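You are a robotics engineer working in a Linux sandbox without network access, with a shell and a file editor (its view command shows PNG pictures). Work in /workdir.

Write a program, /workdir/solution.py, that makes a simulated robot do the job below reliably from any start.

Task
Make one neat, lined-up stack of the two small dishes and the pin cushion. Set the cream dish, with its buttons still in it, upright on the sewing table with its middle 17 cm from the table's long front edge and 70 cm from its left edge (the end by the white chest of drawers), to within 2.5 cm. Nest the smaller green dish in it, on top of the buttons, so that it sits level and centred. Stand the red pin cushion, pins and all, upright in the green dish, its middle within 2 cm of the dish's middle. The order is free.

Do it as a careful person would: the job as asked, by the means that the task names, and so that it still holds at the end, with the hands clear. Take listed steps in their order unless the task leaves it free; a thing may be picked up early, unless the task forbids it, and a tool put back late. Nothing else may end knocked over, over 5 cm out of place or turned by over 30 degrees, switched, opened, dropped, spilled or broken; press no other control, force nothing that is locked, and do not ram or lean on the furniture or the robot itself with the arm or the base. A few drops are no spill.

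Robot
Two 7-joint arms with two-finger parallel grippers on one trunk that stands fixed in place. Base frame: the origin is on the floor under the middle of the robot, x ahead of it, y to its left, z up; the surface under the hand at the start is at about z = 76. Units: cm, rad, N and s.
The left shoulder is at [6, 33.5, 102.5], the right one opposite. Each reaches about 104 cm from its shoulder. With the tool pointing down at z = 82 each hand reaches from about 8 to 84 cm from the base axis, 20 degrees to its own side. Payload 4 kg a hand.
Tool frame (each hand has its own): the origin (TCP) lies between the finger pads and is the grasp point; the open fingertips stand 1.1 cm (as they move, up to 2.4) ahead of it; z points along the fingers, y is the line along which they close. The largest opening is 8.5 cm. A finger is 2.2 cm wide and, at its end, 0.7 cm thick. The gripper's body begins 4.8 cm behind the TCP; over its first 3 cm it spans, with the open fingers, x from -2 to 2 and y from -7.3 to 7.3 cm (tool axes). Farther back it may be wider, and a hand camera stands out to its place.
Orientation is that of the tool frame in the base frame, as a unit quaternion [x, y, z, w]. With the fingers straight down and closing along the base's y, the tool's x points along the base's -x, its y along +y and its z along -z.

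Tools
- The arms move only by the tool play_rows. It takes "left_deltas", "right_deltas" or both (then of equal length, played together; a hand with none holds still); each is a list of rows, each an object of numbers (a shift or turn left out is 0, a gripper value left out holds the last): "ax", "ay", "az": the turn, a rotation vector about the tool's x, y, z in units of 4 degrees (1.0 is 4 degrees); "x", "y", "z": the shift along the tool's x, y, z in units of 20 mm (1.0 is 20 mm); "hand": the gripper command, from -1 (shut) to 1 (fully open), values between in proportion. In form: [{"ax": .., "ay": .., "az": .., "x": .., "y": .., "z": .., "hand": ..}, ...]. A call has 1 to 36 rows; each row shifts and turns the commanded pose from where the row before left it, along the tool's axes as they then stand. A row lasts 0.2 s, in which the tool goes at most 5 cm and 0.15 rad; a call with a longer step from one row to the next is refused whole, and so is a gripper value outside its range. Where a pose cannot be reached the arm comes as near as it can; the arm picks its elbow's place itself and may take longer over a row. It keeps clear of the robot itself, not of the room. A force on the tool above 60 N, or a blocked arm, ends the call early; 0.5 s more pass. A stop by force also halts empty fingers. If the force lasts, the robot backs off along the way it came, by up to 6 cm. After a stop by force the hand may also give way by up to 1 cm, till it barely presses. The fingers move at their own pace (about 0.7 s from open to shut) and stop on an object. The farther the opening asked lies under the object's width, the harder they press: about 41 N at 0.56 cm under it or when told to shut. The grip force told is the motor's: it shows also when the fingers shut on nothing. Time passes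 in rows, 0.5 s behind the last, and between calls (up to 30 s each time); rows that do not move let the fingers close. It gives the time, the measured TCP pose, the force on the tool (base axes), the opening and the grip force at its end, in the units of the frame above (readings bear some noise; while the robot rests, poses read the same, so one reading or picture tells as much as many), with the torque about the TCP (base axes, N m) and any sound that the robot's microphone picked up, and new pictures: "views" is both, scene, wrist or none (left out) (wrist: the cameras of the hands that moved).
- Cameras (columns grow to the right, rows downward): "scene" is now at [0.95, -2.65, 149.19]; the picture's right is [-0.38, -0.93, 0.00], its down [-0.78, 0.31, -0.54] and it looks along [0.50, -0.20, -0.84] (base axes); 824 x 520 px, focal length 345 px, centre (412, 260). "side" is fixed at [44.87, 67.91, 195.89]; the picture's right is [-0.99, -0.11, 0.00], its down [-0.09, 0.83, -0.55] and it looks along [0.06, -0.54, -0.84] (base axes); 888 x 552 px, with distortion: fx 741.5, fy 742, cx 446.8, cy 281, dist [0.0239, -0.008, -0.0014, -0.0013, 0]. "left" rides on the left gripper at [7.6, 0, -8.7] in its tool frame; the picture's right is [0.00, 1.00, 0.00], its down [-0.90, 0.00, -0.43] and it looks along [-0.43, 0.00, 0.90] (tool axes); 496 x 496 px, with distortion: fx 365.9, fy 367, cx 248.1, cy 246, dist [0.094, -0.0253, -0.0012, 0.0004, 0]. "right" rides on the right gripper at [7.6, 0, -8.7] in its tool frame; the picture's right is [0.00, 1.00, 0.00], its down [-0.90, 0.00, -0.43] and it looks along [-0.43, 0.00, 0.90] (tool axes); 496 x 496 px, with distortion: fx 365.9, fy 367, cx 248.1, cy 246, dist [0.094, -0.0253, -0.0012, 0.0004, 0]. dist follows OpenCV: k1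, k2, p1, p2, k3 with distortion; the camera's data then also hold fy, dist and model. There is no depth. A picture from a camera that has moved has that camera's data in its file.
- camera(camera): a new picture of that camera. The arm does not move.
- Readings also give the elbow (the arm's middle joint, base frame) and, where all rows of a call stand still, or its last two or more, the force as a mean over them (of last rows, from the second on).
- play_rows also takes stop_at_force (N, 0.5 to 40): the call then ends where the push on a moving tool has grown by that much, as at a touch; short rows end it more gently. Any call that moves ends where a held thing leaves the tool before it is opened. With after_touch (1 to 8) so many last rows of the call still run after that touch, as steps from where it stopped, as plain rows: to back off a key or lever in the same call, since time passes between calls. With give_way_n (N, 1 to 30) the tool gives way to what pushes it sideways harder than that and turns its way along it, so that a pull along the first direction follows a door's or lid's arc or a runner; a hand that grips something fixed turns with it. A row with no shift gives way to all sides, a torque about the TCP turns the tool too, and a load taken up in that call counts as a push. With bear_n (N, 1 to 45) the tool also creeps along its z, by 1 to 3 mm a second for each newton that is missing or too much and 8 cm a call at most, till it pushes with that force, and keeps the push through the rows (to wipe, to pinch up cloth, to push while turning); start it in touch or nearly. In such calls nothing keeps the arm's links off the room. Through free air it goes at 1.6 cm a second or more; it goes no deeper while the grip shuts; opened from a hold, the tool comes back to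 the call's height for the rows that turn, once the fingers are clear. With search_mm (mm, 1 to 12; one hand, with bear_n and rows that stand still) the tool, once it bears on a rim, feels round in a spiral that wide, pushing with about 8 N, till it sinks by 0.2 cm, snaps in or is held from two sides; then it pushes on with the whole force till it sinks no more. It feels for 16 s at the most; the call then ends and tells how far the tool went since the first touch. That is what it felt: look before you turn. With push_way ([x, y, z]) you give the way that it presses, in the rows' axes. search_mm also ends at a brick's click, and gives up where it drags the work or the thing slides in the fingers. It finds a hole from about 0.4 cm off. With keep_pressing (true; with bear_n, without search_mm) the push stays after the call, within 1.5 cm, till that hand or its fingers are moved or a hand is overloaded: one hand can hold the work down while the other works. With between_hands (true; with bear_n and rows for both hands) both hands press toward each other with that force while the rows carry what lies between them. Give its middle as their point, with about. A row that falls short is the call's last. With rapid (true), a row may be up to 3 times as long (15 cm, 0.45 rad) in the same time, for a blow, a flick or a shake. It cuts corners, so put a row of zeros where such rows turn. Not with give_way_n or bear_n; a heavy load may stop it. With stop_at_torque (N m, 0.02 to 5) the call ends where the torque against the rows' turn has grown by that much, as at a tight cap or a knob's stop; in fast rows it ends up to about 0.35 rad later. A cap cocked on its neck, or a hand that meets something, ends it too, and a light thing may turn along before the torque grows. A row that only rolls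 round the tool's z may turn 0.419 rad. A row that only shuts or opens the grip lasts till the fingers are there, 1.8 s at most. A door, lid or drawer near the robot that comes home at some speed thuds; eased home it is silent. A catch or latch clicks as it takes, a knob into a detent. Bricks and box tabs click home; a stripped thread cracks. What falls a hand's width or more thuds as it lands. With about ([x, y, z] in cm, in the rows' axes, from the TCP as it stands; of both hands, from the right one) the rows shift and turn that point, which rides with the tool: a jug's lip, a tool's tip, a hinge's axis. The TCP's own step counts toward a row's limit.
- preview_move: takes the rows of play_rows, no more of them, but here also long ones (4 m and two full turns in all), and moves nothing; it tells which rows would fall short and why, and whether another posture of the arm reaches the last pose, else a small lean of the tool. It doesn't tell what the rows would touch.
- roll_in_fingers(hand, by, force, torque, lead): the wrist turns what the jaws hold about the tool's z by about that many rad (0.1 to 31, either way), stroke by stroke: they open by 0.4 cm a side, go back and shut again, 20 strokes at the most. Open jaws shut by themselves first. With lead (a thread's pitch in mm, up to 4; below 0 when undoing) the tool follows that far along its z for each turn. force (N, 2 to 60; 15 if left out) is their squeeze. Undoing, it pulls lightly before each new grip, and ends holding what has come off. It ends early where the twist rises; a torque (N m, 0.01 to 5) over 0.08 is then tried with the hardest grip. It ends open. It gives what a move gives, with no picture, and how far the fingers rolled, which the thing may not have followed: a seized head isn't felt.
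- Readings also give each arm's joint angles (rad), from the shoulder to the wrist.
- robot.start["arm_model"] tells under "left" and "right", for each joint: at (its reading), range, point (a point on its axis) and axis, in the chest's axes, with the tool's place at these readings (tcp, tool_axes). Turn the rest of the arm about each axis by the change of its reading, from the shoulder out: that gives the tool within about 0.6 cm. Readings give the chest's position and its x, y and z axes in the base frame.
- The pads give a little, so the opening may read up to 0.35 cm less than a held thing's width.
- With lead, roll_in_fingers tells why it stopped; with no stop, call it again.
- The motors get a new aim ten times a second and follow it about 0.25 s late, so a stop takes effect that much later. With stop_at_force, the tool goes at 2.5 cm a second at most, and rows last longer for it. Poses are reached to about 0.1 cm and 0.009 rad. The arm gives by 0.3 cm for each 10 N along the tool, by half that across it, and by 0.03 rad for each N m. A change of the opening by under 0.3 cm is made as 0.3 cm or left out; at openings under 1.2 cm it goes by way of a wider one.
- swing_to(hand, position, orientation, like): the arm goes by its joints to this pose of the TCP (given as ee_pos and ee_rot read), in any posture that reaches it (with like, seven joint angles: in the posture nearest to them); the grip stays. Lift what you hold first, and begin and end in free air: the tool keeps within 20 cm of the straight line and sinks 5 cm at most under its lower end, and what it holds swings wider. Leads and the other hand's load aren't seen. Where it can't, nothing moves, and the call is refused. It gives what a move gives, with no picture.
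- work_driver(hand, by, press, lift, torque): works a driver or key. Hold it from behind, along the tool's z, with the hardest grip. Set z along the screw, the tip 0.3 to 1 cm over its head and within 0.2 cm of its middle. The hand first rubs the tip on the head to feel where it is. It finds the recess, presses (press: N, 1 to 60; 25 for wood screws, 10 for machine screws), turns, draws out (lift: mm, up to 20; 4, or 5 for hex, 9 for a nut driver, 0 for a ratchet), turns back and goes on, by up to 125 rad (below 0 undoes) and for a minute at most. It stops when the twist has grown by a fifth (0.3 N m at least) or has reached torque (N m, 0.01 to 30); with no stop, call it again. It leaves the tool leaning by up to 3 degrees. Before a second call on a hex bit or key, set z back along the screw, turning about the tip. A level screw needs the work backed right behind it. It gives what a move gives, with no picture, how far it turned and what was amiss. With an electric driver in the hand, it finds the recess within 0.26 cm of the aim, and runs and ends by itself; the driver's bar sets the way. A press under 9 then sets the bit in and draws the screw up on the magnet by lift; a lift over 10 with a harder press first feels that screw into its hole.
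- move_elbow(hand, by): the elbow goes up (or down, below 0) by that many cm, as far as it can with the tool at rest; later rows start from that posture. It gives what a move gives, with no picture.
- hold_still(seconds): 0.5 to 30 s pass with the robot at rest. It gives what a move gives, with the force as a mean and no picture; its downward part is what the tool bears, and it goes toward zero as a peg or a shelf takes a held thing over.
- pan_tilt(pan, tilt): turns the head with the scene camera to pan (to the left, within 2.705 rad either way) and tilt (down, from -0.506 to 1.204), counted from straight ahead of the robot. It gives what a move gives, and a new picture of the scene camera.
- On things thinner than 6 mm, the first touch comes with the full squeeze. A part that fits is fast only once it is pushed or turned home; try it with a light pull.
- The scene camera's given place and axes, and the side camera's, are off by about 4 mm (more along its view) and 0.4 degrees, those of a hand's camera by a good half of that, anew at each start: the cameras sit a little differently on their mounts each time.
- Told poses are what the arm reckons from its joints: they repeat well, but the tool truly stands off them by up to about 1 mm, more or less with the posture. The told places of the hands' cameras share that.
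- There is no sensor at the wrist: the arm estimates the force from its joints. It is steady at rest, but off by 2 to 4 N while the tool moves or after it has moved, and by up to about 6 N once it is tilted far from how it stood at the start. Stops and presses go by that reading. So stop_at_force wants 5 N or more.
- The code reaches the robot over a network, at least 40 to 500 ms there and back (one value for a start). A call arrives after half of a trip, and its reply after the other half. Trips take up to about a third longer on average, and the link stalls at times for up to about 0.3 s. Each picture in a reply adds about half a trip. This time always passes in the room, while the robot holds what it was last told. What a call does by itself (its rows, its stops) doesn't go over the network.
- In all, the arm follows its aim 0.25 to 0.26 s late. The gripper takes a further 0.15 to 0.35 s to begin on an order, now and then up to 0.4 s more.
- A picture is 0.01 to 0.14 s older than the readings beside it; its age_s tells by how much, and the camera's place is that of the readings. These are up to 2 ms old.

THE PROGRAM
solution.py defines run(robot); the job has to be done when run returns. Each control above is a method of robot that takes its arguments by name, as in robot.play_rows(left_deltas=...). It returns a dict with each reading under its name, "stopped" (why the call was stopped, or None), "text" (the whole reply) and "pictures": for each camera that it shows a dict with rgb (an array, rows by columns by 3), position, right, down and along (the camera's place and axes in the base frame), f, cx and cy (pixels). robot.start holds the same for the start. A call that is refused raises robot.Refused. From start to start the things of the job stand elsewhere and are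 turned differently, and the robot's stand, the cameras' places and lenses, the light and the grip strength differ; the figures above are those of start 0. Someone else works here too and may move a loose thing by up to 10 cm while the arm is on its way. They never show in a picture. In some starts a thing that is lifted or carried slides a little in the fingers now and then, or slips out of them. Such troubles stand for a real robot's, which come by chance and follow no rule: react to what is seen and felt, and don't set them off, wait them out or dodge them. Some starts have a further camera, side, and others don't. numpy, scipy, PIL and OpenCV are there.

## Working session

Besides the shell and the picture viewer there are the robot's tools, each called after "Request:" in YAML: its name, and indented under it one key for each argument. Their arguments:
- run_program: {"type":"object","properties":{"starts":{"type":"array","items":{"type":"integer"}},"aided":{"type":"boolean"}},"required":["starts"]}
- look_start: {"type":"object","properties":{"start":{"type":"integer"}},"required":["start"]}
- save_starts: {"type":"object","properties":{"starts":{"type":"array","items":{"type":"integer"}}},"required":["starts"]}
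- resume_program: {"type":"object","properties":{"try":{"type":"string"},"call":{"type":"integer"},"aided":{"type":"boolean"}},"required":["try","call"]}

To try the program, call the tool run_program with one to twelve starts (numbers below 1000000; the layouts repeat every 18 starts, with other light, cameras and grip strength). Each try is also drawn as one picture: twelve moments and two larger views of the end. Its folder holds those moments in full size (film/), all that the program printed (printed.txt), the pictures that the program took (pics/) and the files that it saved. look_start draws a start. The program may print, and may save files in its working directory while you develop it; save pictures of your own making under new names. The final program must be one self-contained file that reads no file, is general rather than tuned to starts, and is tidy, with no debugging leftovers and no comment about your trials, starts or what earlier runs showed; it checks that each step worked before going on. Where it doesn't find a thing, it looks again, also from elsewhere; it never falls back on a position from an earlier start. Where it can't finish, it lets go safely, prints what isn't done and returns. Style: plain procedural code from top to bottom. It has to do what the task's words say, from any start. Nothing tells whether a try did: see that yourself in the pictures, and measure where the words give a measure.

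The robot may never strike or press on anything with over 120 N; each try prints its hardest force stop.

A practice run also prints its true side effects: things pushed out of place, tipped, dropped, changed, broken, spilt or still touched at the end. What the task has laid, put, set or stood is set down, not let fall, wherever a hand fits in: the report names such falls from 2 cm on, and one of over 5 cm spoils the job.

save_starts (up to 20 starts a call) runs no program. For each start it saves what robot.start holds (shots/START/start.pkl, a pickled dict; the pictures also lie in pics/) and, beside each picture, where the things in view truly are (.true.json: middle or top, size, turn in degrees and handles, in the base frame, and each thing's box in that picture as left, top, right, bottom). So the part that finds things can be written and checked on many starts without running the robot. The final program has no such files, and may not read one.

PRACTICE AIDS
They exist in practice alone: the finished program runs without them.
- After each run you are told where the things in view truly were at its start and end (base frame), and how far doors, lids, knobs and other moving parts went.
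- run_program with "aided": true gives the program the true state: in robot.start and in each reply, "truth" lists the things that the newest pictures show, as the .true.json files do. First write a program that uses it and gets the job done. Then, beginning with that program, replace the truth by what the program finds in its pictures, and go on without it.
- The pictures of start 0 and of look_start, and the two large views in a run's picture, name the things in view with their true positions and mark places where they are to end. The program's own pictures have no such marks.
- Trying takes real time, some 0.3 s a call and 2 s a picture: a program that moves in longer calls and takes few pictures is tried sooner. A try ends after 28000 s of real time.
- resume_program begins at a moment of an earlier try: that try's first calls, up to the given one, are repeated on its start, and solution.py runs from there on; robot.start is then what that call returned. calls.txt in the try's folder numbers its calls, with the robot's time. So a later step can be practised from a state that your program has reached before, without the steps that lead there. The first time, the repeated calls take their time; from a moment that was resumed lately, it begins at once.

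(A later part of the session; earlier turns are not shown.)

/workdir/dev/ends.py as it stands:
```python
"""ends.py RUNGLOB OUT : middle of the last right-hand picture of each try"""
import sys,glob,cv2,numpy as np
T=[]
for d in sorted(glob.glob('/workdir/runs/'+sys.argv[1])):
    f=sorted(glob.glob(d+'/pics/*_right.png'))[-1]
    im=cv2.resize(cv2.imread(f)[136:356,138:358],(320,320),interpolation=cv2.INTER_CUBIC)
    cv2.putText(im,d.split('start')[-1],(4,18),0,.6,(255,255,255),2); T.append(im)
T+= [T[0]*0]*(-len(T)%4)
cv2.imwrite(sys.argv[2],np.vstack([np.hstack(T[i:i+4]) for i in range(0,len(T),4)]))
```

Request:
run_program:
  starts: [5076,238,217,215,208,258,249,222,235,240,100706,101514]

```text
start 5076: the program ran to its end; ended at 229 s after 143 calls; force stops 0; side effects: none; picture: runs/036_start5076/film.png
truly, at the start (base frame, cm): button dish middle [76.0, 19.0, 77.8], turned -90.0 degrees; sewing table top [33.5, -40.0, 76.0], turned -90.0 degrees; pin dish middle [67.9, -17.4, 77.1], turned 172.0 degrees; pin cushion middle [81.4, -23.5, 78.3], turned -90.0 degrees; woven swatch middle [54.0, -8.1, 76.1], its own corners [[47.4, -4.1, 76.1], [48.0, -12.6, 76.1], [60.5, -12.0, 76.1], [59.9, -3.6, 76.1]], 100% lying open; foot pressure dial middle [75.8, -29.3, 101.8], turned to -0.0 degrees (shut -60.0, open 60.0); fabric offcut middle [54.5, 22.2, 76.1], its own corners [[49.7, 23.2, 76.1], [50.1, 20.8, 76.1], [59.3, 21.3, 76.1], [58.8, 23.8, 76.1]], 100% lying open; jersey swatch middle [54.0, 14.4, 76.0], its own corners [[47.5, 18.5, 76.0], [47.9, 10.0, 76.0], [60.4, 10.3, 76.0], [60.0, 18.8, 76.0]], 100% lying open; fabric offcut middle [54.4, 26.1, 76.1], its own corners [[50.0, 28.3, 76.1], [49.8, 25.8, 76.1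], [58.8, 24.0, 76.1], [59.0, 26.5, 76.1]], 100% lying open; woven swatch middle [54.5, 3.4, 76.1], its own corners [[48.6, 8.3, 76.1], [47.9, -0.1, 76.1], [60.3, -1.5, 76.1], [61.0, 6.9, 76.1]], 100% lying open; tweezer leg middle [63.2, -1.2, 76.4], turned to -0.0 degrees (shut 0.0, open 5.0); red tension dial middle [69.0, -47.2, 102.6], turned to -0.0 degrees (shut -60.0, open 60.0); pink thread middle [76.7, -39.5, 107.5]; tweezers middle [63.8, -2.0, 76.4], turned -90.0 degrees; tailors chalk middle [65.3, 19.6, 76.3], turned -60.0 degrees; feed dog middle [72.0, -38.5, 86.9], slid to 0.0 (shut -0.3, open 0.3)
truly, at the end (base frame, cm): button dish middle [38.3, 0.0, 77.8], turned -165.0 degrees; sewing table top [33.5, -40.0, 76.0], turned -90.0 degrees; pin dish middle [38.4, -0.3, 78.2], turned -90.0 degrees; pin cushion middle [38.3, 0.0, 80.0], turned 37.0 degrees; green tension dial middle [69.0, -49.9, 102.6], turned to -0.0 degrees (shut -60.0, open 60.0); yellow tension dial middle [69.0, -52.5, 102.6], turned to -0.0 degrees (shut -60.0, open 60.0); red tension dial middle [69.0, -47.2, 102.6], turned to -0.0 degrees (shut -60.0, open 60.0); blue tension dial middle [69.0, -55.1, 102.6], turned to -0.0 degrees (shut -60.0, open 60.0); pedal middle [54.2, -70.0, 79.7], turned to -0.0 degrees (shut 0.0, open 12.0); front cover middle [61.7, -53.0, 78.6], turned to 90.0 degrees (shut 0.0, open 90.0)
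truly, parts that move: foot pressure dial turns from -60 (shut) to 60 (open) degrees: -0 at the start, -0 to -0 on the way, -0 at the end; tweezer leg turns from 0 (shut) to 5 (open) degrees: -0 at the start, -0 to -0 on the way, -0 at the end; red tension dial turns from -60 (shut) to 60 (open) degrees: -0 at the start, -0 to -0 on the way, -0 at the end; feed dog slides from -3 (shut) to 3 (open) mm: 0 at the start, 0 to 0 on the way, 0 at the end; presser foot slides from -1 (shut) to 5 (open) mm: -0 at the start, -0 to -0 on the way, -0 at the end; green tension dial turns from -60 (shut) to 60 (open) degrees: -0 at the start, -0 to -0 on the way, -0 at the end; yellow tension dial turns from -60 (shut) to 60 (open) degrees: -0 at the start, -0 to -0 on the way, -0 at the end; blue tension dial turns from -60 (shut) to 60 (open) degrees: -0 at the start, -0 to -0 on the way, -0 at the end
Done. Off their places: the cream dish 0.1 cm, the green dish 0.3 cm, the pin cushion 0.4 cm.

start 238: the program ran to its end; ended at 230 s after 145 calls; force stops 0; side effects: none; picture: runs/036_start238/film.png
truly, at the start (base frame, cm): button dish middle [76.0, 19.0, 77.8], turned -90.0 degrees; sewing table top [33.5, -40.0, 76.0], turned -90.0 degrees; pin dish middle [67.5, -21.2, 77.1], turned -166.0 degrees; pin cushion middle [81.4, -23.5, 78.3], turned -90.0 degrees; needle air button middle [69.6, -34.0, 98.3], slid to -0.0 (shut 0.0, open 0.3); fabric offcut middle [54.5, 22.2, 76.1], its own corners [[49.7, 23.2, 76.1], [50.1, 20.8, 76.1], [59.3, 21.3, 76.1], [58.8, 23.8, 76.1]], 100% lying open; fabric offcut middle [54.4, 26.1, 76.1], its own corners [[50.0, 28.3, 76.1], [49.8, 25.8, 76.1], [58.8, 24.0, 76.1], [59.0, 26.5, 76.1]],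 100% lying open; jersey swatch middle [54.0, 14.4, 76.0], its own corners [[47.5, 18.5, 76.0], [47.9, 10.0, 76.0], [60.4, 10.3, 76.0], [60.0, 18.8, 76.0]], 100% lying open; tailors chalk middle [65.3, 19.6, 76.3], turned -60.0 degrees; foot pressure dial middle [75.8, -29.3, 101.8], turned to -0.0 degrees (shut -60.0, open 60.0); tailors chalk middle [65.3, 13.5, 76.3], turned -90.0 degrees; red tension dial middle [69.0, -47.2, 102.6], turned to -0.0 degrees (shut -60.0, open 60.0); woven swatch middle [54.5, 3.4, 76.1], its own corners [[48.6, 8.3, 76.1], [47.9, -0.1, 76.1], [60.3, -1.5, 76.1], [61.0, 6.9, 76.1]], 100% lying open; needle bar middle [72.1, -38.8, 92.7], slid to 0.0 (shut 0.0, open 2.5); green tension dial middle [69.0, -49.9, 102.6], turned to -0.0 degrees (shut -60.0, open 60.0); pink thread middle [76.7, -39.5, 107.5]
truly, at the end (base frame, cm): button dish middle [37.9, -0.6, 77.8], turned -166.0 degrees; sewing table top [33.5, -40.0, 76.0], turned -90.0 degrees; pin dish middle [37.6, -0.7, 78.2], turned -63.0 degrees; pin cushion middle [37.2, -0.8, 80.0], turned 37.0 degrees; green tension dial middle [69.0, -49.9, 102.6], turned to -0.0 degrees (shut -60.0, open 60.0); yellow tension dial middle [69.0, -52.5, 102.6], turned to -0.0 degrees (shut -60.0, open 60.0); red tension dial middle [69.0, -47.2, 102.6], turned to -0.0 degrees (shut -60.0, open 60.0); blue tension dial middle [69.0, -55.1, 102.6], turned to -0.0 degrees (shut -60.0, open 60.0); pedal middle [54.2, -70.0, 79.7], turned to -0.0 degrees (shut 0.0, open 12.0); front cover middle [61.7, -53.0, 78.6], turned to 90.0 degrees (shut 0.0, open 90.0)
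truly, parts that move: needle air button slides from 0 (shut) to 3 (open) mm: -0 at the start, -0 to -0 on the way, -0 at the end; foot pressure dial turns from -60 (shut) to 60 (open) degrees: -0 at the start, -0 to -0 on the way, -0 at the end; red tension dial turns from -60 (shut) to 60 (open) degrees: -0 at the start, -0 to -0 on the way, -0 at the end; needle bar slides from 0 (shut) to 25 (open) mm: 0 at the start, 0 to 0 on the way, 0 at the end; green tension dial turns from -60 (shut) to 60 (open) degrees: -0 at the start, -0 to -0 on the way, -0 at the end; yellow tension dial turns from -60 (shut) to 60 (open) degrees: -0 at the start, -0 to -0 on the way, -0 at the end; feed dog slides from -3 (shut) to 3 (open) mm: 0 at the start, 0 to 0 on the way, 0 at the end; presser foot slides from -1 (shut) to 5 (open) mm: -0 at the start, -0 to -0 on the way, -0 at the end
Done. Off their places: the cream dish 0.6 cm, the green dish 0.2 cm, the pin cushion 0.1 cm.

start 217: the program ran to its end; ended at 295 s after 144 calls; force stops 0; side effects: none; picture: runs/036_start217/film.png
truly, at the start (base frame, cm): button dish middle [76.0, 19.0, 77.8], turned -90.0 degrees; sewing table top [33.5, -40.0, 76.0], turned -90.0 degrees; pin dish middle [69.4, -18.6, 77.1], turned -175.0 degrees; pin cushion middle [81.4, -23.5, 78.3], turned -90.0 degrees; needle air button middle [69.6, -34.0, 98.3], slid to -0.0 (shut 0.0, open 0.3); foot pressure dial middle [75.8, -29.3, 101.8], turned to -0.0 degrees (shut -60.0, open 60.0); needle bar middle [72.1, -38.8, 92.7], slid to 0.0 (shut 0.0, open 2.5); red tension dial middle [69.0, -47.2, 102.6], turned to -0.0 degrees (shut -60.0, open 60.0); woven swatch middle [54.0, -8.1, 76.1], its own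 corners [[47.4, -4.1, 76.1], [48.0, -12.6, 76.1], [60.5, -12.0, 76.1], [59.9, -3.6, 76.1]], 100% lying open; feed dog middle [72.0, -38.5, 86.9], slid to 0.0 (shut -0.3, open 0.3); pink thread middle [76.7, -39.5, 107.5]; presser foot middle [73.8, -38.6, 88.7], slid to -0.0 (shut -0.1, open 0.5); green tension dial middle [69.0, -49.9, 102.6], turned to -0.0 degrees (shut -60.0, open 60.0); yellow tension dial middle [69.0, -52.5, 102.6], turned to -0.0 degrees (shut -60.0, open 60.0); white thread tail middle [77.9, -36.0, 87.2]; button pin middle [79.2, -23.7, 80.4], turned -103.0 degrees
truly, at the end (base frame, cm): button dish middle [38.4, -0.6, 77.8], turned -170.0 degrees; sewing table top [33.5, -40.0, 76.0], turned -90.0 degrees; pin dish middle [38.5, -0.8, 78.2], turned -85.0 degrees; pin cushion middle [38.6, -1.2, 80.0], turned 37.0 degrees; green tension dial middle [69.0, -49.9, 102.6], turned to -0.0 degrees (shut -60.0, open 60.0); yellow tension dial middle [69.0, -52.5, 102.6], turned to -0.0 degrees (shut -60.0, open 60.0); red tension dial middle [69.0, -47.2, 102.6], turned to -0.0 degrees (shut -60.0, open 60.0); blue tension dial middle [69.0, -55.1, 102.6], turned to -0.0 degrees (shut -60.0, open 60.0); pedal middle [54.2, -70.0, 79.7], turned to -0.0 degrees (shut 0.0, open 12.0); front cover middle [61.7, -53.0, 78.6], turned to 90.0 degrees (shut 0.0, open 90.0)
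truly, parts that move: needle air button slides from 0 (shut) to 3 (open) mm: -0 at the start, -0 to -0 on the way, -0 at the end; foot pressure dial turns from -60 (shut) to 60 (open) degrees: -0 at the start, -0 to -0 on the way, -0 at the end; needle bar slides from 0 (shut) to 25 (open) mm: 0 at the start, 0 to 0 on the way, 0 at the end; red tension dial turns from -60 (shut) to 60 (open) degrees: -0 at the start, -0 to -0 on the way, -0 at the end; feed dog slides from -3 (shut) to 3 (open) mm: 0 at the start, 0 to 0 on the way, 0 at the end; presser foot slides from -1 (shut) to 5 (open) mm: -0 at the start, -0 to -0 on the way, -0 at the end; green tension dial turns from -60 (shut) to 60 (open) degrees: -0 at the start, -0 to -0 on the way, -0 at the end; yellow tension dial turns from -60 (shut) to 60 (open) degrees: -0 at the start, -0 to -0 on the way, -0 at the end
Done. Off their places: the cream dish 0.7 cm, the green dish 0.2 cm, the pin cushion 0.5 cm.

start 215: the program ran to its end; ended at 246 s after 143 calls; force stops 0; side effects: none; picture: runs/036_start215/film.png
truly, at the start (base frame, cm): button dish middle [86.0, 19.0, 77.8], turned -90.0 degrees; sewing table top [43.5, -40.0, 76.0], turned -90.0 degrees; pin dish middle [78.3, -18.4, 77.1], turned 31.0 degrees; pin cushion middle [91.4, -23.5, 78.3], turned -90.0 degrees; needle air button middle [79.6, -34.0, 98.3], slid to -0.0 (shut 0.0, open 0.3); woven swatch middle [64.0, -8.1, 76.1], its own corners [[57.4, -4.1, 76.1], [58.0, -12.6, 76.1], [70.5, -12.0, 76.1], [69.9, -3.6, 76.1]], 100% lying open
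truly, at the end (base frame, cm): button dish middle [48.3, -0.1, 77.8], turned -166.0 degrees; sewing table top [43.5, -40.0, 76.0], turned -90.0 degrees; pin dish middle [48.6, -0.1, 78.2], turned 119.0 degrees; pin cushion middle [49.0, 0.2, 80.0], turned 35.0 degrees
truly, parts that move: needle air button slides from 0 (shut) to 3 (open) mm: -0 at the start, -0 to -0 on the way, -0 at the end; tweezer leg turns from 0 (shut) to 5 (open) degrees: -0 at the start, -0 to -0 on the way, -0 at the end; foot pressure dial turns from -60 (shut) to 60 (open) degrees: -0 at the start, -0 to -0 on the way, -0 at the end
Done. Off their places: the cream dish 0.3 cm, the green dish 0.3 cm, the pin cushion 0.6 cm.

start 208: the program ran to its end; ended at 210 s after 141 calls; force stops 0; side effects: none; picture: runs/036_start208/film.png
truly, at the start (base frame, cm): button dish middle [81.0, 14.0, 77.8], turned -90.0 degrees; sewing table top [38.5, -45.0, 76.0], turned -90.0 degrees; pin dish middle [75.8, -20.0, 77.1], turned 3.0 degrees; pin cushion middle [86.4, -28.5, 78.3], turned -90.0 degrees; fabric offcut middle [59.4, 21.1, 76.1], its own corners [[55.0, 23.3, 76.1], [54.8, 20.8, 76.1], [63.8, 19.0, 76.1], [64.0, 21.5, 76.1]], 100% lying open; fabric offcut middle [59.5, 17.2, 76.1], its own corners [[54.7, 18.2, 76.1], [55.1, 15.8, 76.1], [64.3, 16.3, 76.1], [63.8, 18.8, 76.1]], 100% lying open; needle air button middle [74.6, -39.0, 98.3], slid to -0.0 (shut 0.0, open 0.3); jersey swatch middle [59.0, 9.4, 76.0], its own corners [[52.5, 13.5, 76.0], [52.9, 5.0, 76.0], [65.4, 5.3, 76.0], [65.0, 13.8, 76.0]], 100% lying open; woven swatch middle [59.0, -13.1, 76.1], its own corners [[52.4, -9.1, 76.1], [53.0, -17.6, 76.1], [65.5, -17.0,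 76.1], [64.9, -8.6, 76.1]], 100% lying open; tailors chalk middle [70.2, 14.6, 76.3], turned -60.0 degrees; foot pressure dial middle [80.8, -34.3, 101.8], turned to -0.0 degrees (shut -60.0, open 60.0); tailors chalk middle [70.3, 8.5, 76.3], turned -90.0 degrees; woven swatch middle [59.5, -1.6, 76.1], its own corners [[53.6, 3.3, 76.1], [52.9, -5.1, 76.1], [65.3, -6.5, 76.1], [66.0, 1.9, 76.1]], 100% lying open; red tension dial middle [74.0, -52.2, 102.6], turned to -0.0 degrees (shut -60.0, open 60.0); feed dog middle [77.0, -43.5, 86.9], slid to 0.0 (shut -0.3, open 0.3); presser foot middle [78.8, -43.6, 88.7], slid to -0.0 (shut -0.1, open 0.5)
truly, at the end (base frame, cm): button dish middle [42.9, -5.5, 77.8], turned -167.0 degrees; sewing table top [38.5, -45.0, 76.0], turned -90.0 degrees; pin dish middle [42.9, -5.6, 78.2], turned 100.0 degrees; pin cushion middle [42.8, -5.3, 80.0], turned 37.0 degrees
truly, parts that move: needle air button slides from 0 (shut) to 3 (open) mm: -0 at the start, -0 to -0 on the way, -0 at the end; foot pressure dial turns from -60 (shut) to 60 (open) degrees: -0 at the start, -0 to -0 on the way, -0 at the end; red tension dial turns from -60 (shut) to 60 (open) degrees: -0 at the start, -0 to -0 on the way, -0 at the end; feed dog slides from -3 (shut) to 3 (open) mm: 0 at the start, 0 to 0 on the way, 0 at the end; presser foot slides from -1 (shut) to 5 (open) mm: -0 at the start, -0 to -0 on the way, -0 at the end; green tension dial turns from -60 (shut) to 60 (open) degrees: -0 at the start, -0 to -0 on the way, -0 at the end; tweezer leg turns from 0 (shut) to 5 (open) degrees: -0 at the start, -0 to -0 on the way, -0 at the end; yellow tension dial turns from -60 (shut) to 60 (open) degrees: -0 at the start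, -0 to -0 on the way, -0 at the end
Done. Off their places: the cream dish 0.2 cm, the green dish 0.1 cm, the pin cushion 0.4 cm.

start 258: the program ran to its end; ended at 255 s after 172 calls; force stops 0; side effects: none; picture: runs/036_start258/film.png
truly, at the start (base frame, cm): button dish middle [85.7, 16.6, 77.8], turned -97.0 degrees; sewing table top [43.5, -45.0, 76.0], turned -90.0 degrees; pin dish middle [79.2, -23.7, 77.1], turned 79.0 degrees; pin cushion middle [91.4, -28.4, 78.3], turned -90.0 degrees; fabric offcut middle [64.5, 17.2, 76.1], its own corners [[59.7, 18.2, 76.1], [60.1, 15.8, 76.1], [69.3, 16.3, 76.1], [68.8, 18.8, 76.1]], 100% lying open; jersey swatch middle [64.0, 9.4, 76.0], its own corners [[57.5, 13.5, 76.0], [57.9, 5.0, 76.0], [70.4, 5.4, 76.0], [70.0, 13.8, 76.0]], 100% lying open; fabric offcut middle [64.4, 21.1, 76.1], its own corners [[60.0, 23.3, 76.1], [59.8, 20.9, 76.1], [68.8, 19.1, 76.1], [69.0, 21.5, 76.1]], 100% lying open; woven swatch middle [64.5, -1.6, 76.1], its own corners [[58.6, 3.3, 76.1], [57.9, -5.1, 76.1], [70.3, -6.5, 76.1], [71.0, 1.9, 76.1]], 100% lying open; woven swatch middle [64.0, -13.1, 76.1], its own corners [[57.4, -9.1, 76.1], [58.0, -17.6, 76.1], [70.5, -17.0, 76.1], [69.9, -8.6, 76.1]], 100% lying open; tailors chalk middle [75.2, 14.6, 76.3], turned -60.0 degrees; tailors chalk middle [75.3, 8.5, 76.3], turned -90.0 degrees
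truly, at the end (base frame, cm): button dish middle [48.4, -5.4, 77.8], turned -175.0 degrees; sewing table top [43.5, -45.0, 76.0], turned -90.0 degrees; pin dish middle [48.7, -5.5, 78.2], turned 174.0 degrees; pin cushion middle [49.2, -5.2, 80.0], turned 34.0 degrees
truly, parts that move: tweezer leg turns from 0 (shut) to 5 (open) degrees: -0 at the start, -0 to -0 on the way, -0 at the end; needle air button slides from 0 (shut) to 3 (open) mm: -0 at the start, -0 to -0 on the way, -0 at the end; foot pressure dial turns from -60 (shut) to 60 (open) degrees: -0 at the start, -0 to -0 on the way, -0 at the end; needle bar slides from 0 (shut) to 25 (open) mm: 0 at the start, 0 to 0 on the way, 0 at the end; feed dog slides from -3 (shut) to 3 (open) mm: 0 at the start, 0 to 0 on the way, 0 at the end; presser foot slides from -1 (shut) to 5 (open) mm: -0 at the start, -0 to -0 on the way, -0 at the end
The green dish has slipped out of the fingers.
Done. Off their places: the cream dish 0.8 cm, the green dish 0.3 cm, the pin cushion 0.8 cm.

start 249: the program ran to its end; ended at 239 s after 142 calls; force stops 0; side effects: none; picture: runs/036_start249/film.png
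truly, at the start (base frame, cm): button dish middle [86.0, 19.0, 77.8], turned -90.0 degrees; sewing table top [43.5, -40.0, 76.0], turned -90.0 degrees; pin dish middle [78.8, -20.0, 77.1], turned 61.0 degrees; pin cushion middle [91.4, -23.5, 78.3], turned -90.0 degrees; fabric offcut middle [64.5, 22.2, 76.1], its own corners [[59.7, 23.2, 76.1], [60.1, 20.8, 76.1], [69.3, 21.3, 76.1], [68.8, 23.8, 76.1]], 100% lying open; fabric offcut middle [64.4, 26.1, 76.1], its own corners [[60.0, 28.3, 76.1], [59.8, 25.8, 76.1], [68.8, 24.0, 76.1], [69.0, 26.5, 76.1]], 100% lying open; jersey swatch middle [64.0, 14.4, 76.0], its own corners [[57.5, 18.5, 76.0], [57.9, 10.0, 76.0], [70.4, 10.3, 76.0], [70.0, 18.8, 76.0]], 100% lying open; needle air button middle [79.6, -34.0, 98.3], slid to -0.0 (shut 0.0, open 0.3); woven swatch middle [64.0, -8.1, 76.1], its own corners [[57.4, -4.1, 76.1], [58.0, -12.6, 76.1], [70.5, -12.0, 76.1], [69.9, -3.6, 76.1]], 100% lying open; woven swatch middle [64.5, 3.4, 76.1], its own corners [[58.6, 8.3, 76.1], [57.9, -0.1, 76.1], [70.3, -1.5, 76.1], [71.0, 6.9, 76.1]], 100% lying open; foot pressure dial middle [85.8, -29.3, 101.8], turned to -0.0 degrees (shut -60.0, open 60.0); tailors chalk middle [75.3, 19.6, 76.3], turned -60.0 degrees; tailors chalk middle [75.3, 13.5, 76.3], turned -90.0 degrees; red tension dial middle [79.0, -47.2, 102.6], turned to -0.0 degrees (shut -60.0, open 60.0); green tension dial middle [79.0, -49.9, 102.6], turned to -0.0 degrees (shut -60.0, open 60.0); feed dog middle [82.0, -38.5, 86.9], slid to 0.0 (shut -0.3, open 0.3)
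truly, at the end (base frame, cm): button dish middle [48.0, -0.1, 77.8], turned -166.0 degrees; sewing table top [43.5, -40.0, 76.0], turned -90.0 degrees; pin dish middle [47.7, -0.1, 78.2], turned 169.0 degrees; pin cushion middle [47.4, 0.0, 80.0], turned 40.0 degrees
truly, parts that move: needle air button slides from 0 (shut) to 3 (open) mm: -0 at the start, -0 to -0 on the way, -0 at the end; foot pressure dial turns from -60 (shut) to 60 (open) degrees: -0 at the start, -0 to -0 on the way, -0 at the end; red tension dial turns from -60 (shut) to 60 (open) degrees: -0 at the start, -0 to -0 on the way, -0 at the end; green tension dial turns from -60 (shut) to 60 (open) degrees: -0 at the start, -0 to -0 on the way, -0 at the end; feed dog slides from -3 (shut) to 3 (open) mm: 0 at the start, 0 to 0 on the way, 0 at the end; presser foot slides from -1 (shut) to 5 (open) mm: -0 at the start, -0 to -0 on the way, -0 at the end; yellow tension dial turns from -60 (shut) to 60 (open) degrees: -0 at the start, -0 to -0 on the way, -0 at the end; tweezer leg turns from 0 (shut) to 5 (open) degrees: -0 at the start, -0 to -0 on the way, -0 at the end
Done. Off their places: the cream dish 0.5 cm, the green dish 0.2 cm, the pin cushion 0.1 cm.

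start 222: the program ran to its end; ended at 204 s after 143 calls; force stops 0; side effects: none; picture: runs/036_start222/film.png
truly, at the start (base frame, cm): button dish middle [85.7, 16.6, 77.8], turned -97.0 degrees; sewing table top [43.5, -45.0, 76.0], turned -90.0 degrees; pin dish middle [79.2, -23.7, 77.1], turned 79.0 degrees; pin cushion middle [91.4, -28.4, 78.3], turned -90.0 degrees; needle air button middle [79.6, -39.0, 98.3], slid to -0.0 (shut 0.0, open 0.3); red tension dial middle [79.1, -52.2, 102.6], turned to -0.0 degrees (shut -60.0, open 60.0); foot pressure dial middle [85.8, -34.3, 101.8], turned to -0.0 degrees (shut -60.0, open 60.0); woven swatch middle [64.0, -13.1, 76.1], its own corners [[57.4, -9.1, 76.1], [58.0, -17.6, 76.1], [70.5, -17.0, 76.1], [69.9, -8.6, 76.1]], 100% lying open; needle bar middle [82.1, -43.8, 92.7], slid to 0.0 (shut 0.0, open 2.5); green tension dial middle [79.1, -54.8, 102.6], turned to -0.0 degrees (shut -60.0, open 60.0); feed dog middle [82.0, -43.5, 86.9], slid to 0.0 (shut -0.3, open 0.3); yellow tension dial middle [79.1, -57.5, 102.6], turned to -0.0 degrees (shut -60.0, open 60.0); pink thread middle [86.7, -44.5, 107.5]; presser foot middle [83.9, -43.6, 88.7], slid to -0.0 (shut -0.1, open 0.5); blue tension dial middle [79.1, -60.1, 102.6], turned to -0.0 degrees (shut -60.0, open 60.0); striped fabric middle [71.7, 43.6, 77.3], its own corners [[59.3, 58.1, 77.3], [59.6, 30.7, 77.5], [82.4, 30.0, 77.3], [82.0, 57.3, 77.3]], 100% lying open
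truly, at the end (base frame, cm): button dish middle [48.3, -5.3, 77.8], turned -174.0 degrees; sewing table top [43.5, -45.0, 76.0], turned -90.0 degrees; pin dish middle [48.4, -5.5, 78.2], turned 175.0 degrees; pin cushion middle [48.4, -6.0, 80.0], turned 37.0 degrees
truly, parts that move: needle air button slides from 0 (shut) to 3 (open) mm: -0 at the start, -0 to -0 on the way, -0 at the end; red tension dial turns from -60 (shut) to 60 (open) degrees: -0 at the start, -0 to -0 on the way, -0 at the end; foot pressure dial turns from -60 (shut) to 60 (open) degrees: -0 at the start, -0 to -0 on the way, -0 at the end; needle bar slides from 0 (shut) to 25 (open) mm: 0 at the start, 0 to 0 on the way, 0 at the end; green tension dial turns from -60 (shut) to 60 (open) degrees: -0 at the start, -0 to -0 on the way, -0 at the end; feed dog slides from -3 (shut) to 3 (open) mm: 0 at the start, 0 to 0 on the way, 0 at the end; yellow tension dial turns from -60 (shut) to 60 (open) degrees: -0 at the start, -0 to -0 on the way, -0 at the end; presser foot slides from -1 (shut) to 5 (open) mm: -0 at the start, -0 to -0 on the way, -0 at the end
Done. Off their places: the cream dish 0.2 cm, the green dish 0.2 cm, the pin cushion 0.5 cm.

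start 235: the program ran to its end; ended at 203 s after 142 calls; force stops 0; side effects: none; picture: runs/036_start235/film.png
truly, at the start (base frame, cm): button dish middle [76.0, 19.0, 77.8], turned -90.0 degrees; sewing table top [33.5, -40.0, 76.0], turned -90.0 degrees; pin dish middle [69.4, -18.6, 77.1], turned -175.0 degrees; pin cushion middle [81.4, -23.5, 78.3], turned -90.0 degrees; needle air button middle [69.6, -34.0, 98.3], slid to -0.0 (shut 0.0, open 0.3); foot pressure dial middle [75.8, -29.3, 101.8], turned to -0.0 degrees (shut -60.0, open 60.0); fabric offcut middle [54.5, 22.2, 76.1], its own corners [[49.7, 23.2, 76.1], [50.1, 20.8, 76.1], [59.3, 21.3, 76.1], [58.8, 23.8, 76.1]], 100% lying open; fabric offcut middle [54.4, 26.1, 76.1], its own corners [[50.0, 28.3, 76.1], [49.8, 25.8, 76.1], [58.8, 24.0, 76.1], [59.0, 26.5, 76.1]], 100% lying open; jersey swatch middle [54.0, 14.4, 76.0], its own corners [[47.5, 18.5, 76.0], [47.9, 10.0, 76.0], [60.4, 10.3, 76.0], [60.0, 18.8, 76.0]], 100% lying open; red tension dial middle [69.0, -47.2, 102.6], turned to -0.0 degrees (shut -60.0, open 60.0); needle bar middle [72.1, -38.8, 92.7], slid to 0.0 (shut 0.0, open 2.5); pink thread middle [76.7, -39.5, 107.5]; tailors chalk middle [65.3, 19.6, 76.3], turned -60.0 degrees; tailors chalk middle [65.3, 13.5, 76.3], turned -90.0 degrees; green tension dial middle [69.0, -49.9, 102.6], turned to -0.0 degrees (shut -60.0, open 60.0); feed dog middle [72.0, -38.5, 86.9], slid to 0.0 (shut -0.3, open 0.3)
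truly, at the end (base frame, cm): button dish middle [38.1, 0.1, 77.8], turned -167.0 degrees; sewing table top [33.5, -40.0, 76.0], turned -90.0 degrees; pin dish middle [38.4, 0.0, 78.2], turned -90.0 degrees; pin cushion middle [38.7, 0.2, 80.0], turned 39.0 degrees; green tension dial middle [69.0, -49.9, 102.6], turned to -0.0 degrees (shut -60.0, open 60.0); yellow tension dial middle [69.0, -52.5, 102.6], turned to -0.0 degrees (shut -60.0, open 60.0); red tension dial middle [69.0, -47.2, 102.6], turned to -0.0 degrees (shut -60.0, open 60.0); blue tension dial middle [69.0, -55.1, 102.6], turned to -0.0 degrees (shut -60.0, open 60.0); pedal middle [54.2, -70.0, 79.7], turned to -0.0 degrees (shut 0.0, open 12.0); front cover middle [61.7, -53.0, 78.6], turned to 90.0 degrees (shut 0.0, open 90.0)
truly, parts that move: needle air button slides from 0 (shut) to 3 (open) mm: -0 at the start, -0 to -0 on the way, -0 at the end; foot pressure dial turns from -60 (shut) to 60 (open) degrees: -0 at the start, -0 to -0 on the way, -0 at the end; red tension dial turns from -60 (shut) to 60 (open) degrees: -0 at the start, -0 to -0 on the way, -0 at the end; needle bar slides from 0 (shut) to 25 (open) mm: 0 at the start, 0 to 0 on the way, 0 at the end; green tension dial turns from -60 (shut) to 60 (open) degrees: -0 at the start, -0 to -0 on the way, -0 at the end; feed dog slides from -3 (shut) to 3 (open) mm: 0 at the start, 0 to 0 on the way, 0 at the end; presser foot slides from -1 (shut) to 5 (open) mm: -0 at the start, -0 to -0 on the way, -0 at the end; yellow tension dial turns from -60 (shut) to 60 (open) degrees: -0 at the start, -0 to -0 on the way, -0 at the end
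Done. Off their places: the cream dish 0.6 cm, the green dish 0.4 cm, the pin cushion 0.7 cm.

start 240: the program ran to its end; ended at 219 s after 143 calls; force stops 0; side effects: none; picture: runs/036_start240/film.png
truly, at the start (base frame, cm): button dish middle [85.7, 16.6, 77.8], turned -97.0 degrees; sewing table top [43.5, -45.0, 76.0], turned -90.0 degrees; pin dish middle [79.2, -23.7, 77.1], turned 79.0 degrees; pin cushion middle [91.4, -28.5, 78.3], turned -90.0 degrees; woven swatch middle [64.0, -13.1, 76.1], its own corners [[57.4, -9.1, 76.1], [58.0, -17.6, 76.1], [70.5, -17.0, 76.1], [69.9, -8.6, 76.1]], 100% lying open; striped fabric middle [71.7, 43.6, 77.3], its own corners [[59.3, 58.1, 77.3], [59.7, 30.7, 77.5], [82.4, 29.9, 77.3], [82.1, 57.3, 77.3]], 100% lying open; wool pressing mat top [71.5, 44.0, 77.2], turned -90.0 degrees; needle air button middle [79.6, -39.0, 98.3], slid to -0.0 (shut 0.0, open 0.3)
truly, at the end (base frame, cm): button dish middle [48.4, -5.1, 77.8], turned -174.0 degrees; sewing table top [43.5, -45.0, 76.0], turned -90.0 degrees; pin dish middle [48.3, -5.3, 78.2], turned 176.0 degrees; pin cushion middle [48.2, -5.3, 80.0], turned 39.0 degrees
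truly, parts that move: needle air button slides from 0 (shut) to 3 (open) mm: -0 at the start, -0 to -0 on the way, -0 at the end; tweezer leg turns from 0 (shut) to 5 (open) degrees: -0 at the start, -0 to -0 on the way, -0 at the end; foot pressure dial turns from -60 (shut) to 60 (open) degrees: -0 at the start, -0 to -0 on the way, -0 at the end
Done. Off their places: the cream dish 0.4 cm, the green dish 0.1 cm, the pin cushion 0.2 cm.

start 100706: the program ran to its end; ended at 242 s after 144 calls; force stops 0; side effects: none; picture: runs/036_start100706/film.png
truly, at the start (base frame, cm): button dish middle [76.0, 14.0, 77.8], turned -90.0 degrees; sewing table top [33.5, -45.0, 76.0], turned -90.0 degrees; pin dish middle [70.7, -20.5, 77.1], turned 94.0 degrees; pin cushion middle [81.4, -28.5, 78.3], turned -90.0 degrees; needle air button middle [69.6, -39.0, 98.3], slid to -0.0 (shut 0.0, open 0.3); foot pressure dial middle [75.8, -34.3, 101.8], turned to -0.0 degrees (shut -60.0, open 60.0); woven swatch middle [54.0, -13.1, 76.1], its own corners [[47.4, -9.1, 76.1], [48.0, -17.6, 76.1], [60.5, -17.0, 76.1], [59.9, -8.6, 76.1]], 100% lying open; red tension dial middle [69.0, -52.2, 102.6], turned to -0.0 degrees (shut -60.0, open 60.0); feed dog middle [72.0, -43.5, 86.9], slid to 0.0 (shut -0.3, open 0.3); pink thread middle [76.7, -44.5, 107.5]; presser foot middle [73.8, -43.6, 88.7], slid to -0.0 (shut -0.1, open 0.5); green tension dial middle [69.0, -54.9, 102.6], turned to -0.0 degrees (shut -60.0, open 60.0); tweezer leg middle [63.2, -6.2, 76.4], turned to -0.0 degrees (shut 0.0, open 5.0); woven swatch middle [54.5, -1.6, 76.1], its own corners [[48.6, 3.3, 76.1], [47.9, -5.1, 76.1], [60.3, -6.5, 76.1], [61.0, 1.9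, 76.1]], 100% lying open; white thread tail middle [77.9, -41.0, 87.2]; tweezers middle [63.8, -7.0, 76.4], turned -90.0 degrees
truly, at the end (base frame, cm): button dish middle [38.7, -4.7, 77.8], turned -169.0 degrees; sewing table top [33.5, -45.0, 76.0], turned -90.0 degrees; pin dish middle [38.7, -4.6, 78.2], turned -167.0 degrees; pin cushion middle [38.2, -5.1, 80.0], turned 44.0 degrees; red tension dial middle [69.0, -52.2, 102.6], turned to -0.0 degrees (shut -60.0, open 60.0); green tension dial middle [69.0, -54.9, 102.6], turned to -0.0 degrees (shut -60.0, open 60.0); yellow tension dial middle [69.0, -57.5, 102.6], turned to -0.0 degrees (shut -60.0, open 60.0); blue tension dial middle [69.0, -60.1, 102.6], turned to -0.0 degrees (shut -60.0, open 60.0); needle air button middle [69.6, -39.0, 98.3], slid to -0.0 (shut 0.0, open 0.3)
truly, parts that move: needle air button slides from 0 (shut) to 3 (open) mm: -0 at the start, -0 to -0 on the way, -0 at the end; foot pressure dial turns from -60 (shut) to 60 (open) degrees: -0 at the start, -0 to -0 on the way, -0 at the end; red tension dial turns from -60 (shut) to 60 (open) degrees: -0 at the start, -0 to -0 on the way, -0 at the end; feed dog slides from -3 (shut) to 3 (open) mm: 0 at the start, 0 to 0 on the way, 0 at the end; presser foot slides from -1 (shut) to 5 (open) mm: -0 at the start, -0 to -0 on the way, -0 at the end; green tension dial turns from -60 (shut) to 60 (open) degrees: -0 at the start, -0 to -0 on the way, -0 at the end; tweezer leg turns from 0 (shut) to 5 (open) degrees: -0 at the start, -0 to -0 on the way, -0 at the end; yellow tension dial turns from -60 (shut) to 60 (open) degrees: -0 at the start, -0 to -0 on the way, -0 at the end
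Done. Off their places: the cream dish 0.5 cm, the green dish 0.1 cm, the pin cushion 0.6 cm.

start 101514: the program ran to its end; ended at 253 s after 141 calls; force stops 0; side effects: none; picture: runs/036_start101514/film.png
truly, at the start (base frame, cm): button dish middle [81.0, 14.0, 77.8], turned -90.0 degrees; sewing table top [38.5, -45.0, 76.0], turned -90.0 degrees; pin dish middle [72.8, -20.3, 77.1], turned -84.0 degrees; pin cushion middle [86.4, -28.5, 78.3], turned -90.0 degrees; needle air button middle [74.6, -39.0, 98.3], slid to -0.0 (shut 0.0, open 0.3); fabric offcut middle [59.5, 17.2, 76.1], its own corners [[54.7, 18.2, 76.1], [55.1, 15.8, 76.1], [64.3, 16.3, 76.1], [63.8, 18.8, 76.1]], 100% lying open; fabric offcut middle [59.4, 21.1, 76.1], its own corners [[55.0, 23.3, 76.1], [54.8, 20.8, 76.1], [63.8, 19.0, 76.1], [64.0, 21.5, 76.1]], 100% lying open; jersey swatch middle [59.0, 9.4, 76.0], its own corners [[52.5, 13.5, 76.0], [52.9, 5.0, 76.0], [65.4, 5.3, 76.0], [65.0, 13.8, 76.0]], 100% lying open; foot pressure dial middle [80.8, -34.3, 101.8], turned to -0.0 degrees (shut -60.0, open 60.0); red tension dial middle [74.0, -52.2, 102.6], turned to -0.0 degrees (shut -60.0, open 60.0); needle bar middle [77.1, -43.8, 92.7], slid to 0.0 (shut 0.0, open 2.5); green tension dial middle [74.0, -54.9, 102.6], turned to -0.0 degrees (shut -60.0, open 60.0); woven swatch middle [59.0, -13.1, 76.1], its own corners [[52.4, -9.1, 76.1], [53.0, -17.6, 76.1], [65.5, -17.0, 76.1], [64.9, -8.6, 76.1]], 100% lying open; pink thread middle [81.7, -44.5, 107.5]; woven swatch middle [59.5, -1.6, 76.1], its own corners [[53.6, 3.3, 76.1], [52.9, -5.1, 76.1], [65.3, -6.5, 76.1], [66.0, 1.9, 76.1]], 100% lying open; yellow tension dial middle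 [74.0, -57.5, 102.6], turned to -0.0 degrees (shut -60.0, open 60.0)
truly, at the end (base frame, cm): button dish middle [43.5, -5.0, 77.8], turned -174.0 degrees; sewing table top [38.5, -45.0, 76.0], turned -90.0 degrees; pin dish middle [43.6, -5.3, 78.2], turned 10.0 degrees; pin cushion middle [43.6, -4.8, 80.0], turned 37.0 degrees
truly, parts that move: needle air button slides from 0 (shut) to 3 (open) mm: -0 at the start, -0 to -0 on the way, -0 at the end; foot pressure dial turns from -60 (shut) to 60 (open) degrees: -0 at the start, -0 to -0 on the way, -0 at the end; red tension dial turns from -60 (shut) to 60 (open) degrees: -0 at the start, -0 to -0 on the way, -0 at the end; needle bar slides from 0 (shut) to 25 (open) mm: 0 at the start, 0 to 0 on the way, 0 at the end; green tension dial turns from -60 (shut) to 60 (open) degrees: -0 at the start, -0 to -0 on the way, -0 at the end; yellow tension dial turns from -60 (shut) to 60 (open) degrees: -0 at the start, -0 to -0 on the way, -0 at the end; feed dog slides from -3 (shut) to 3 (open) mm: 0 at the start, 0 to 0 on the way, 0 at the end; presser foot slides from -1 (shut) to 5 (open) mm: -0 at the start, -0 to -0 on the way, -0 at the end
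Done. Off their places: the cream dish 0.6 cm, the green dish 0.3 cm, the pin cushion 0.7 cm.
```

```bash
cd /workdir
python dev/ends.py '036_*' v/x.png
```

```text
(no output)
```

View /workdir/v/x.png

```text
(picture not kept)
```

```bash
cd /workdir; cmp solution.py dev/solution_032.py && echo same; awk 'length>120' solution.py; grep -nE "open\(|truth|pickle|imwrite|start [0-9]" solution.py; ls runs | tail -3
```

```text
same
036_start249
036_start258
036_start5076
```

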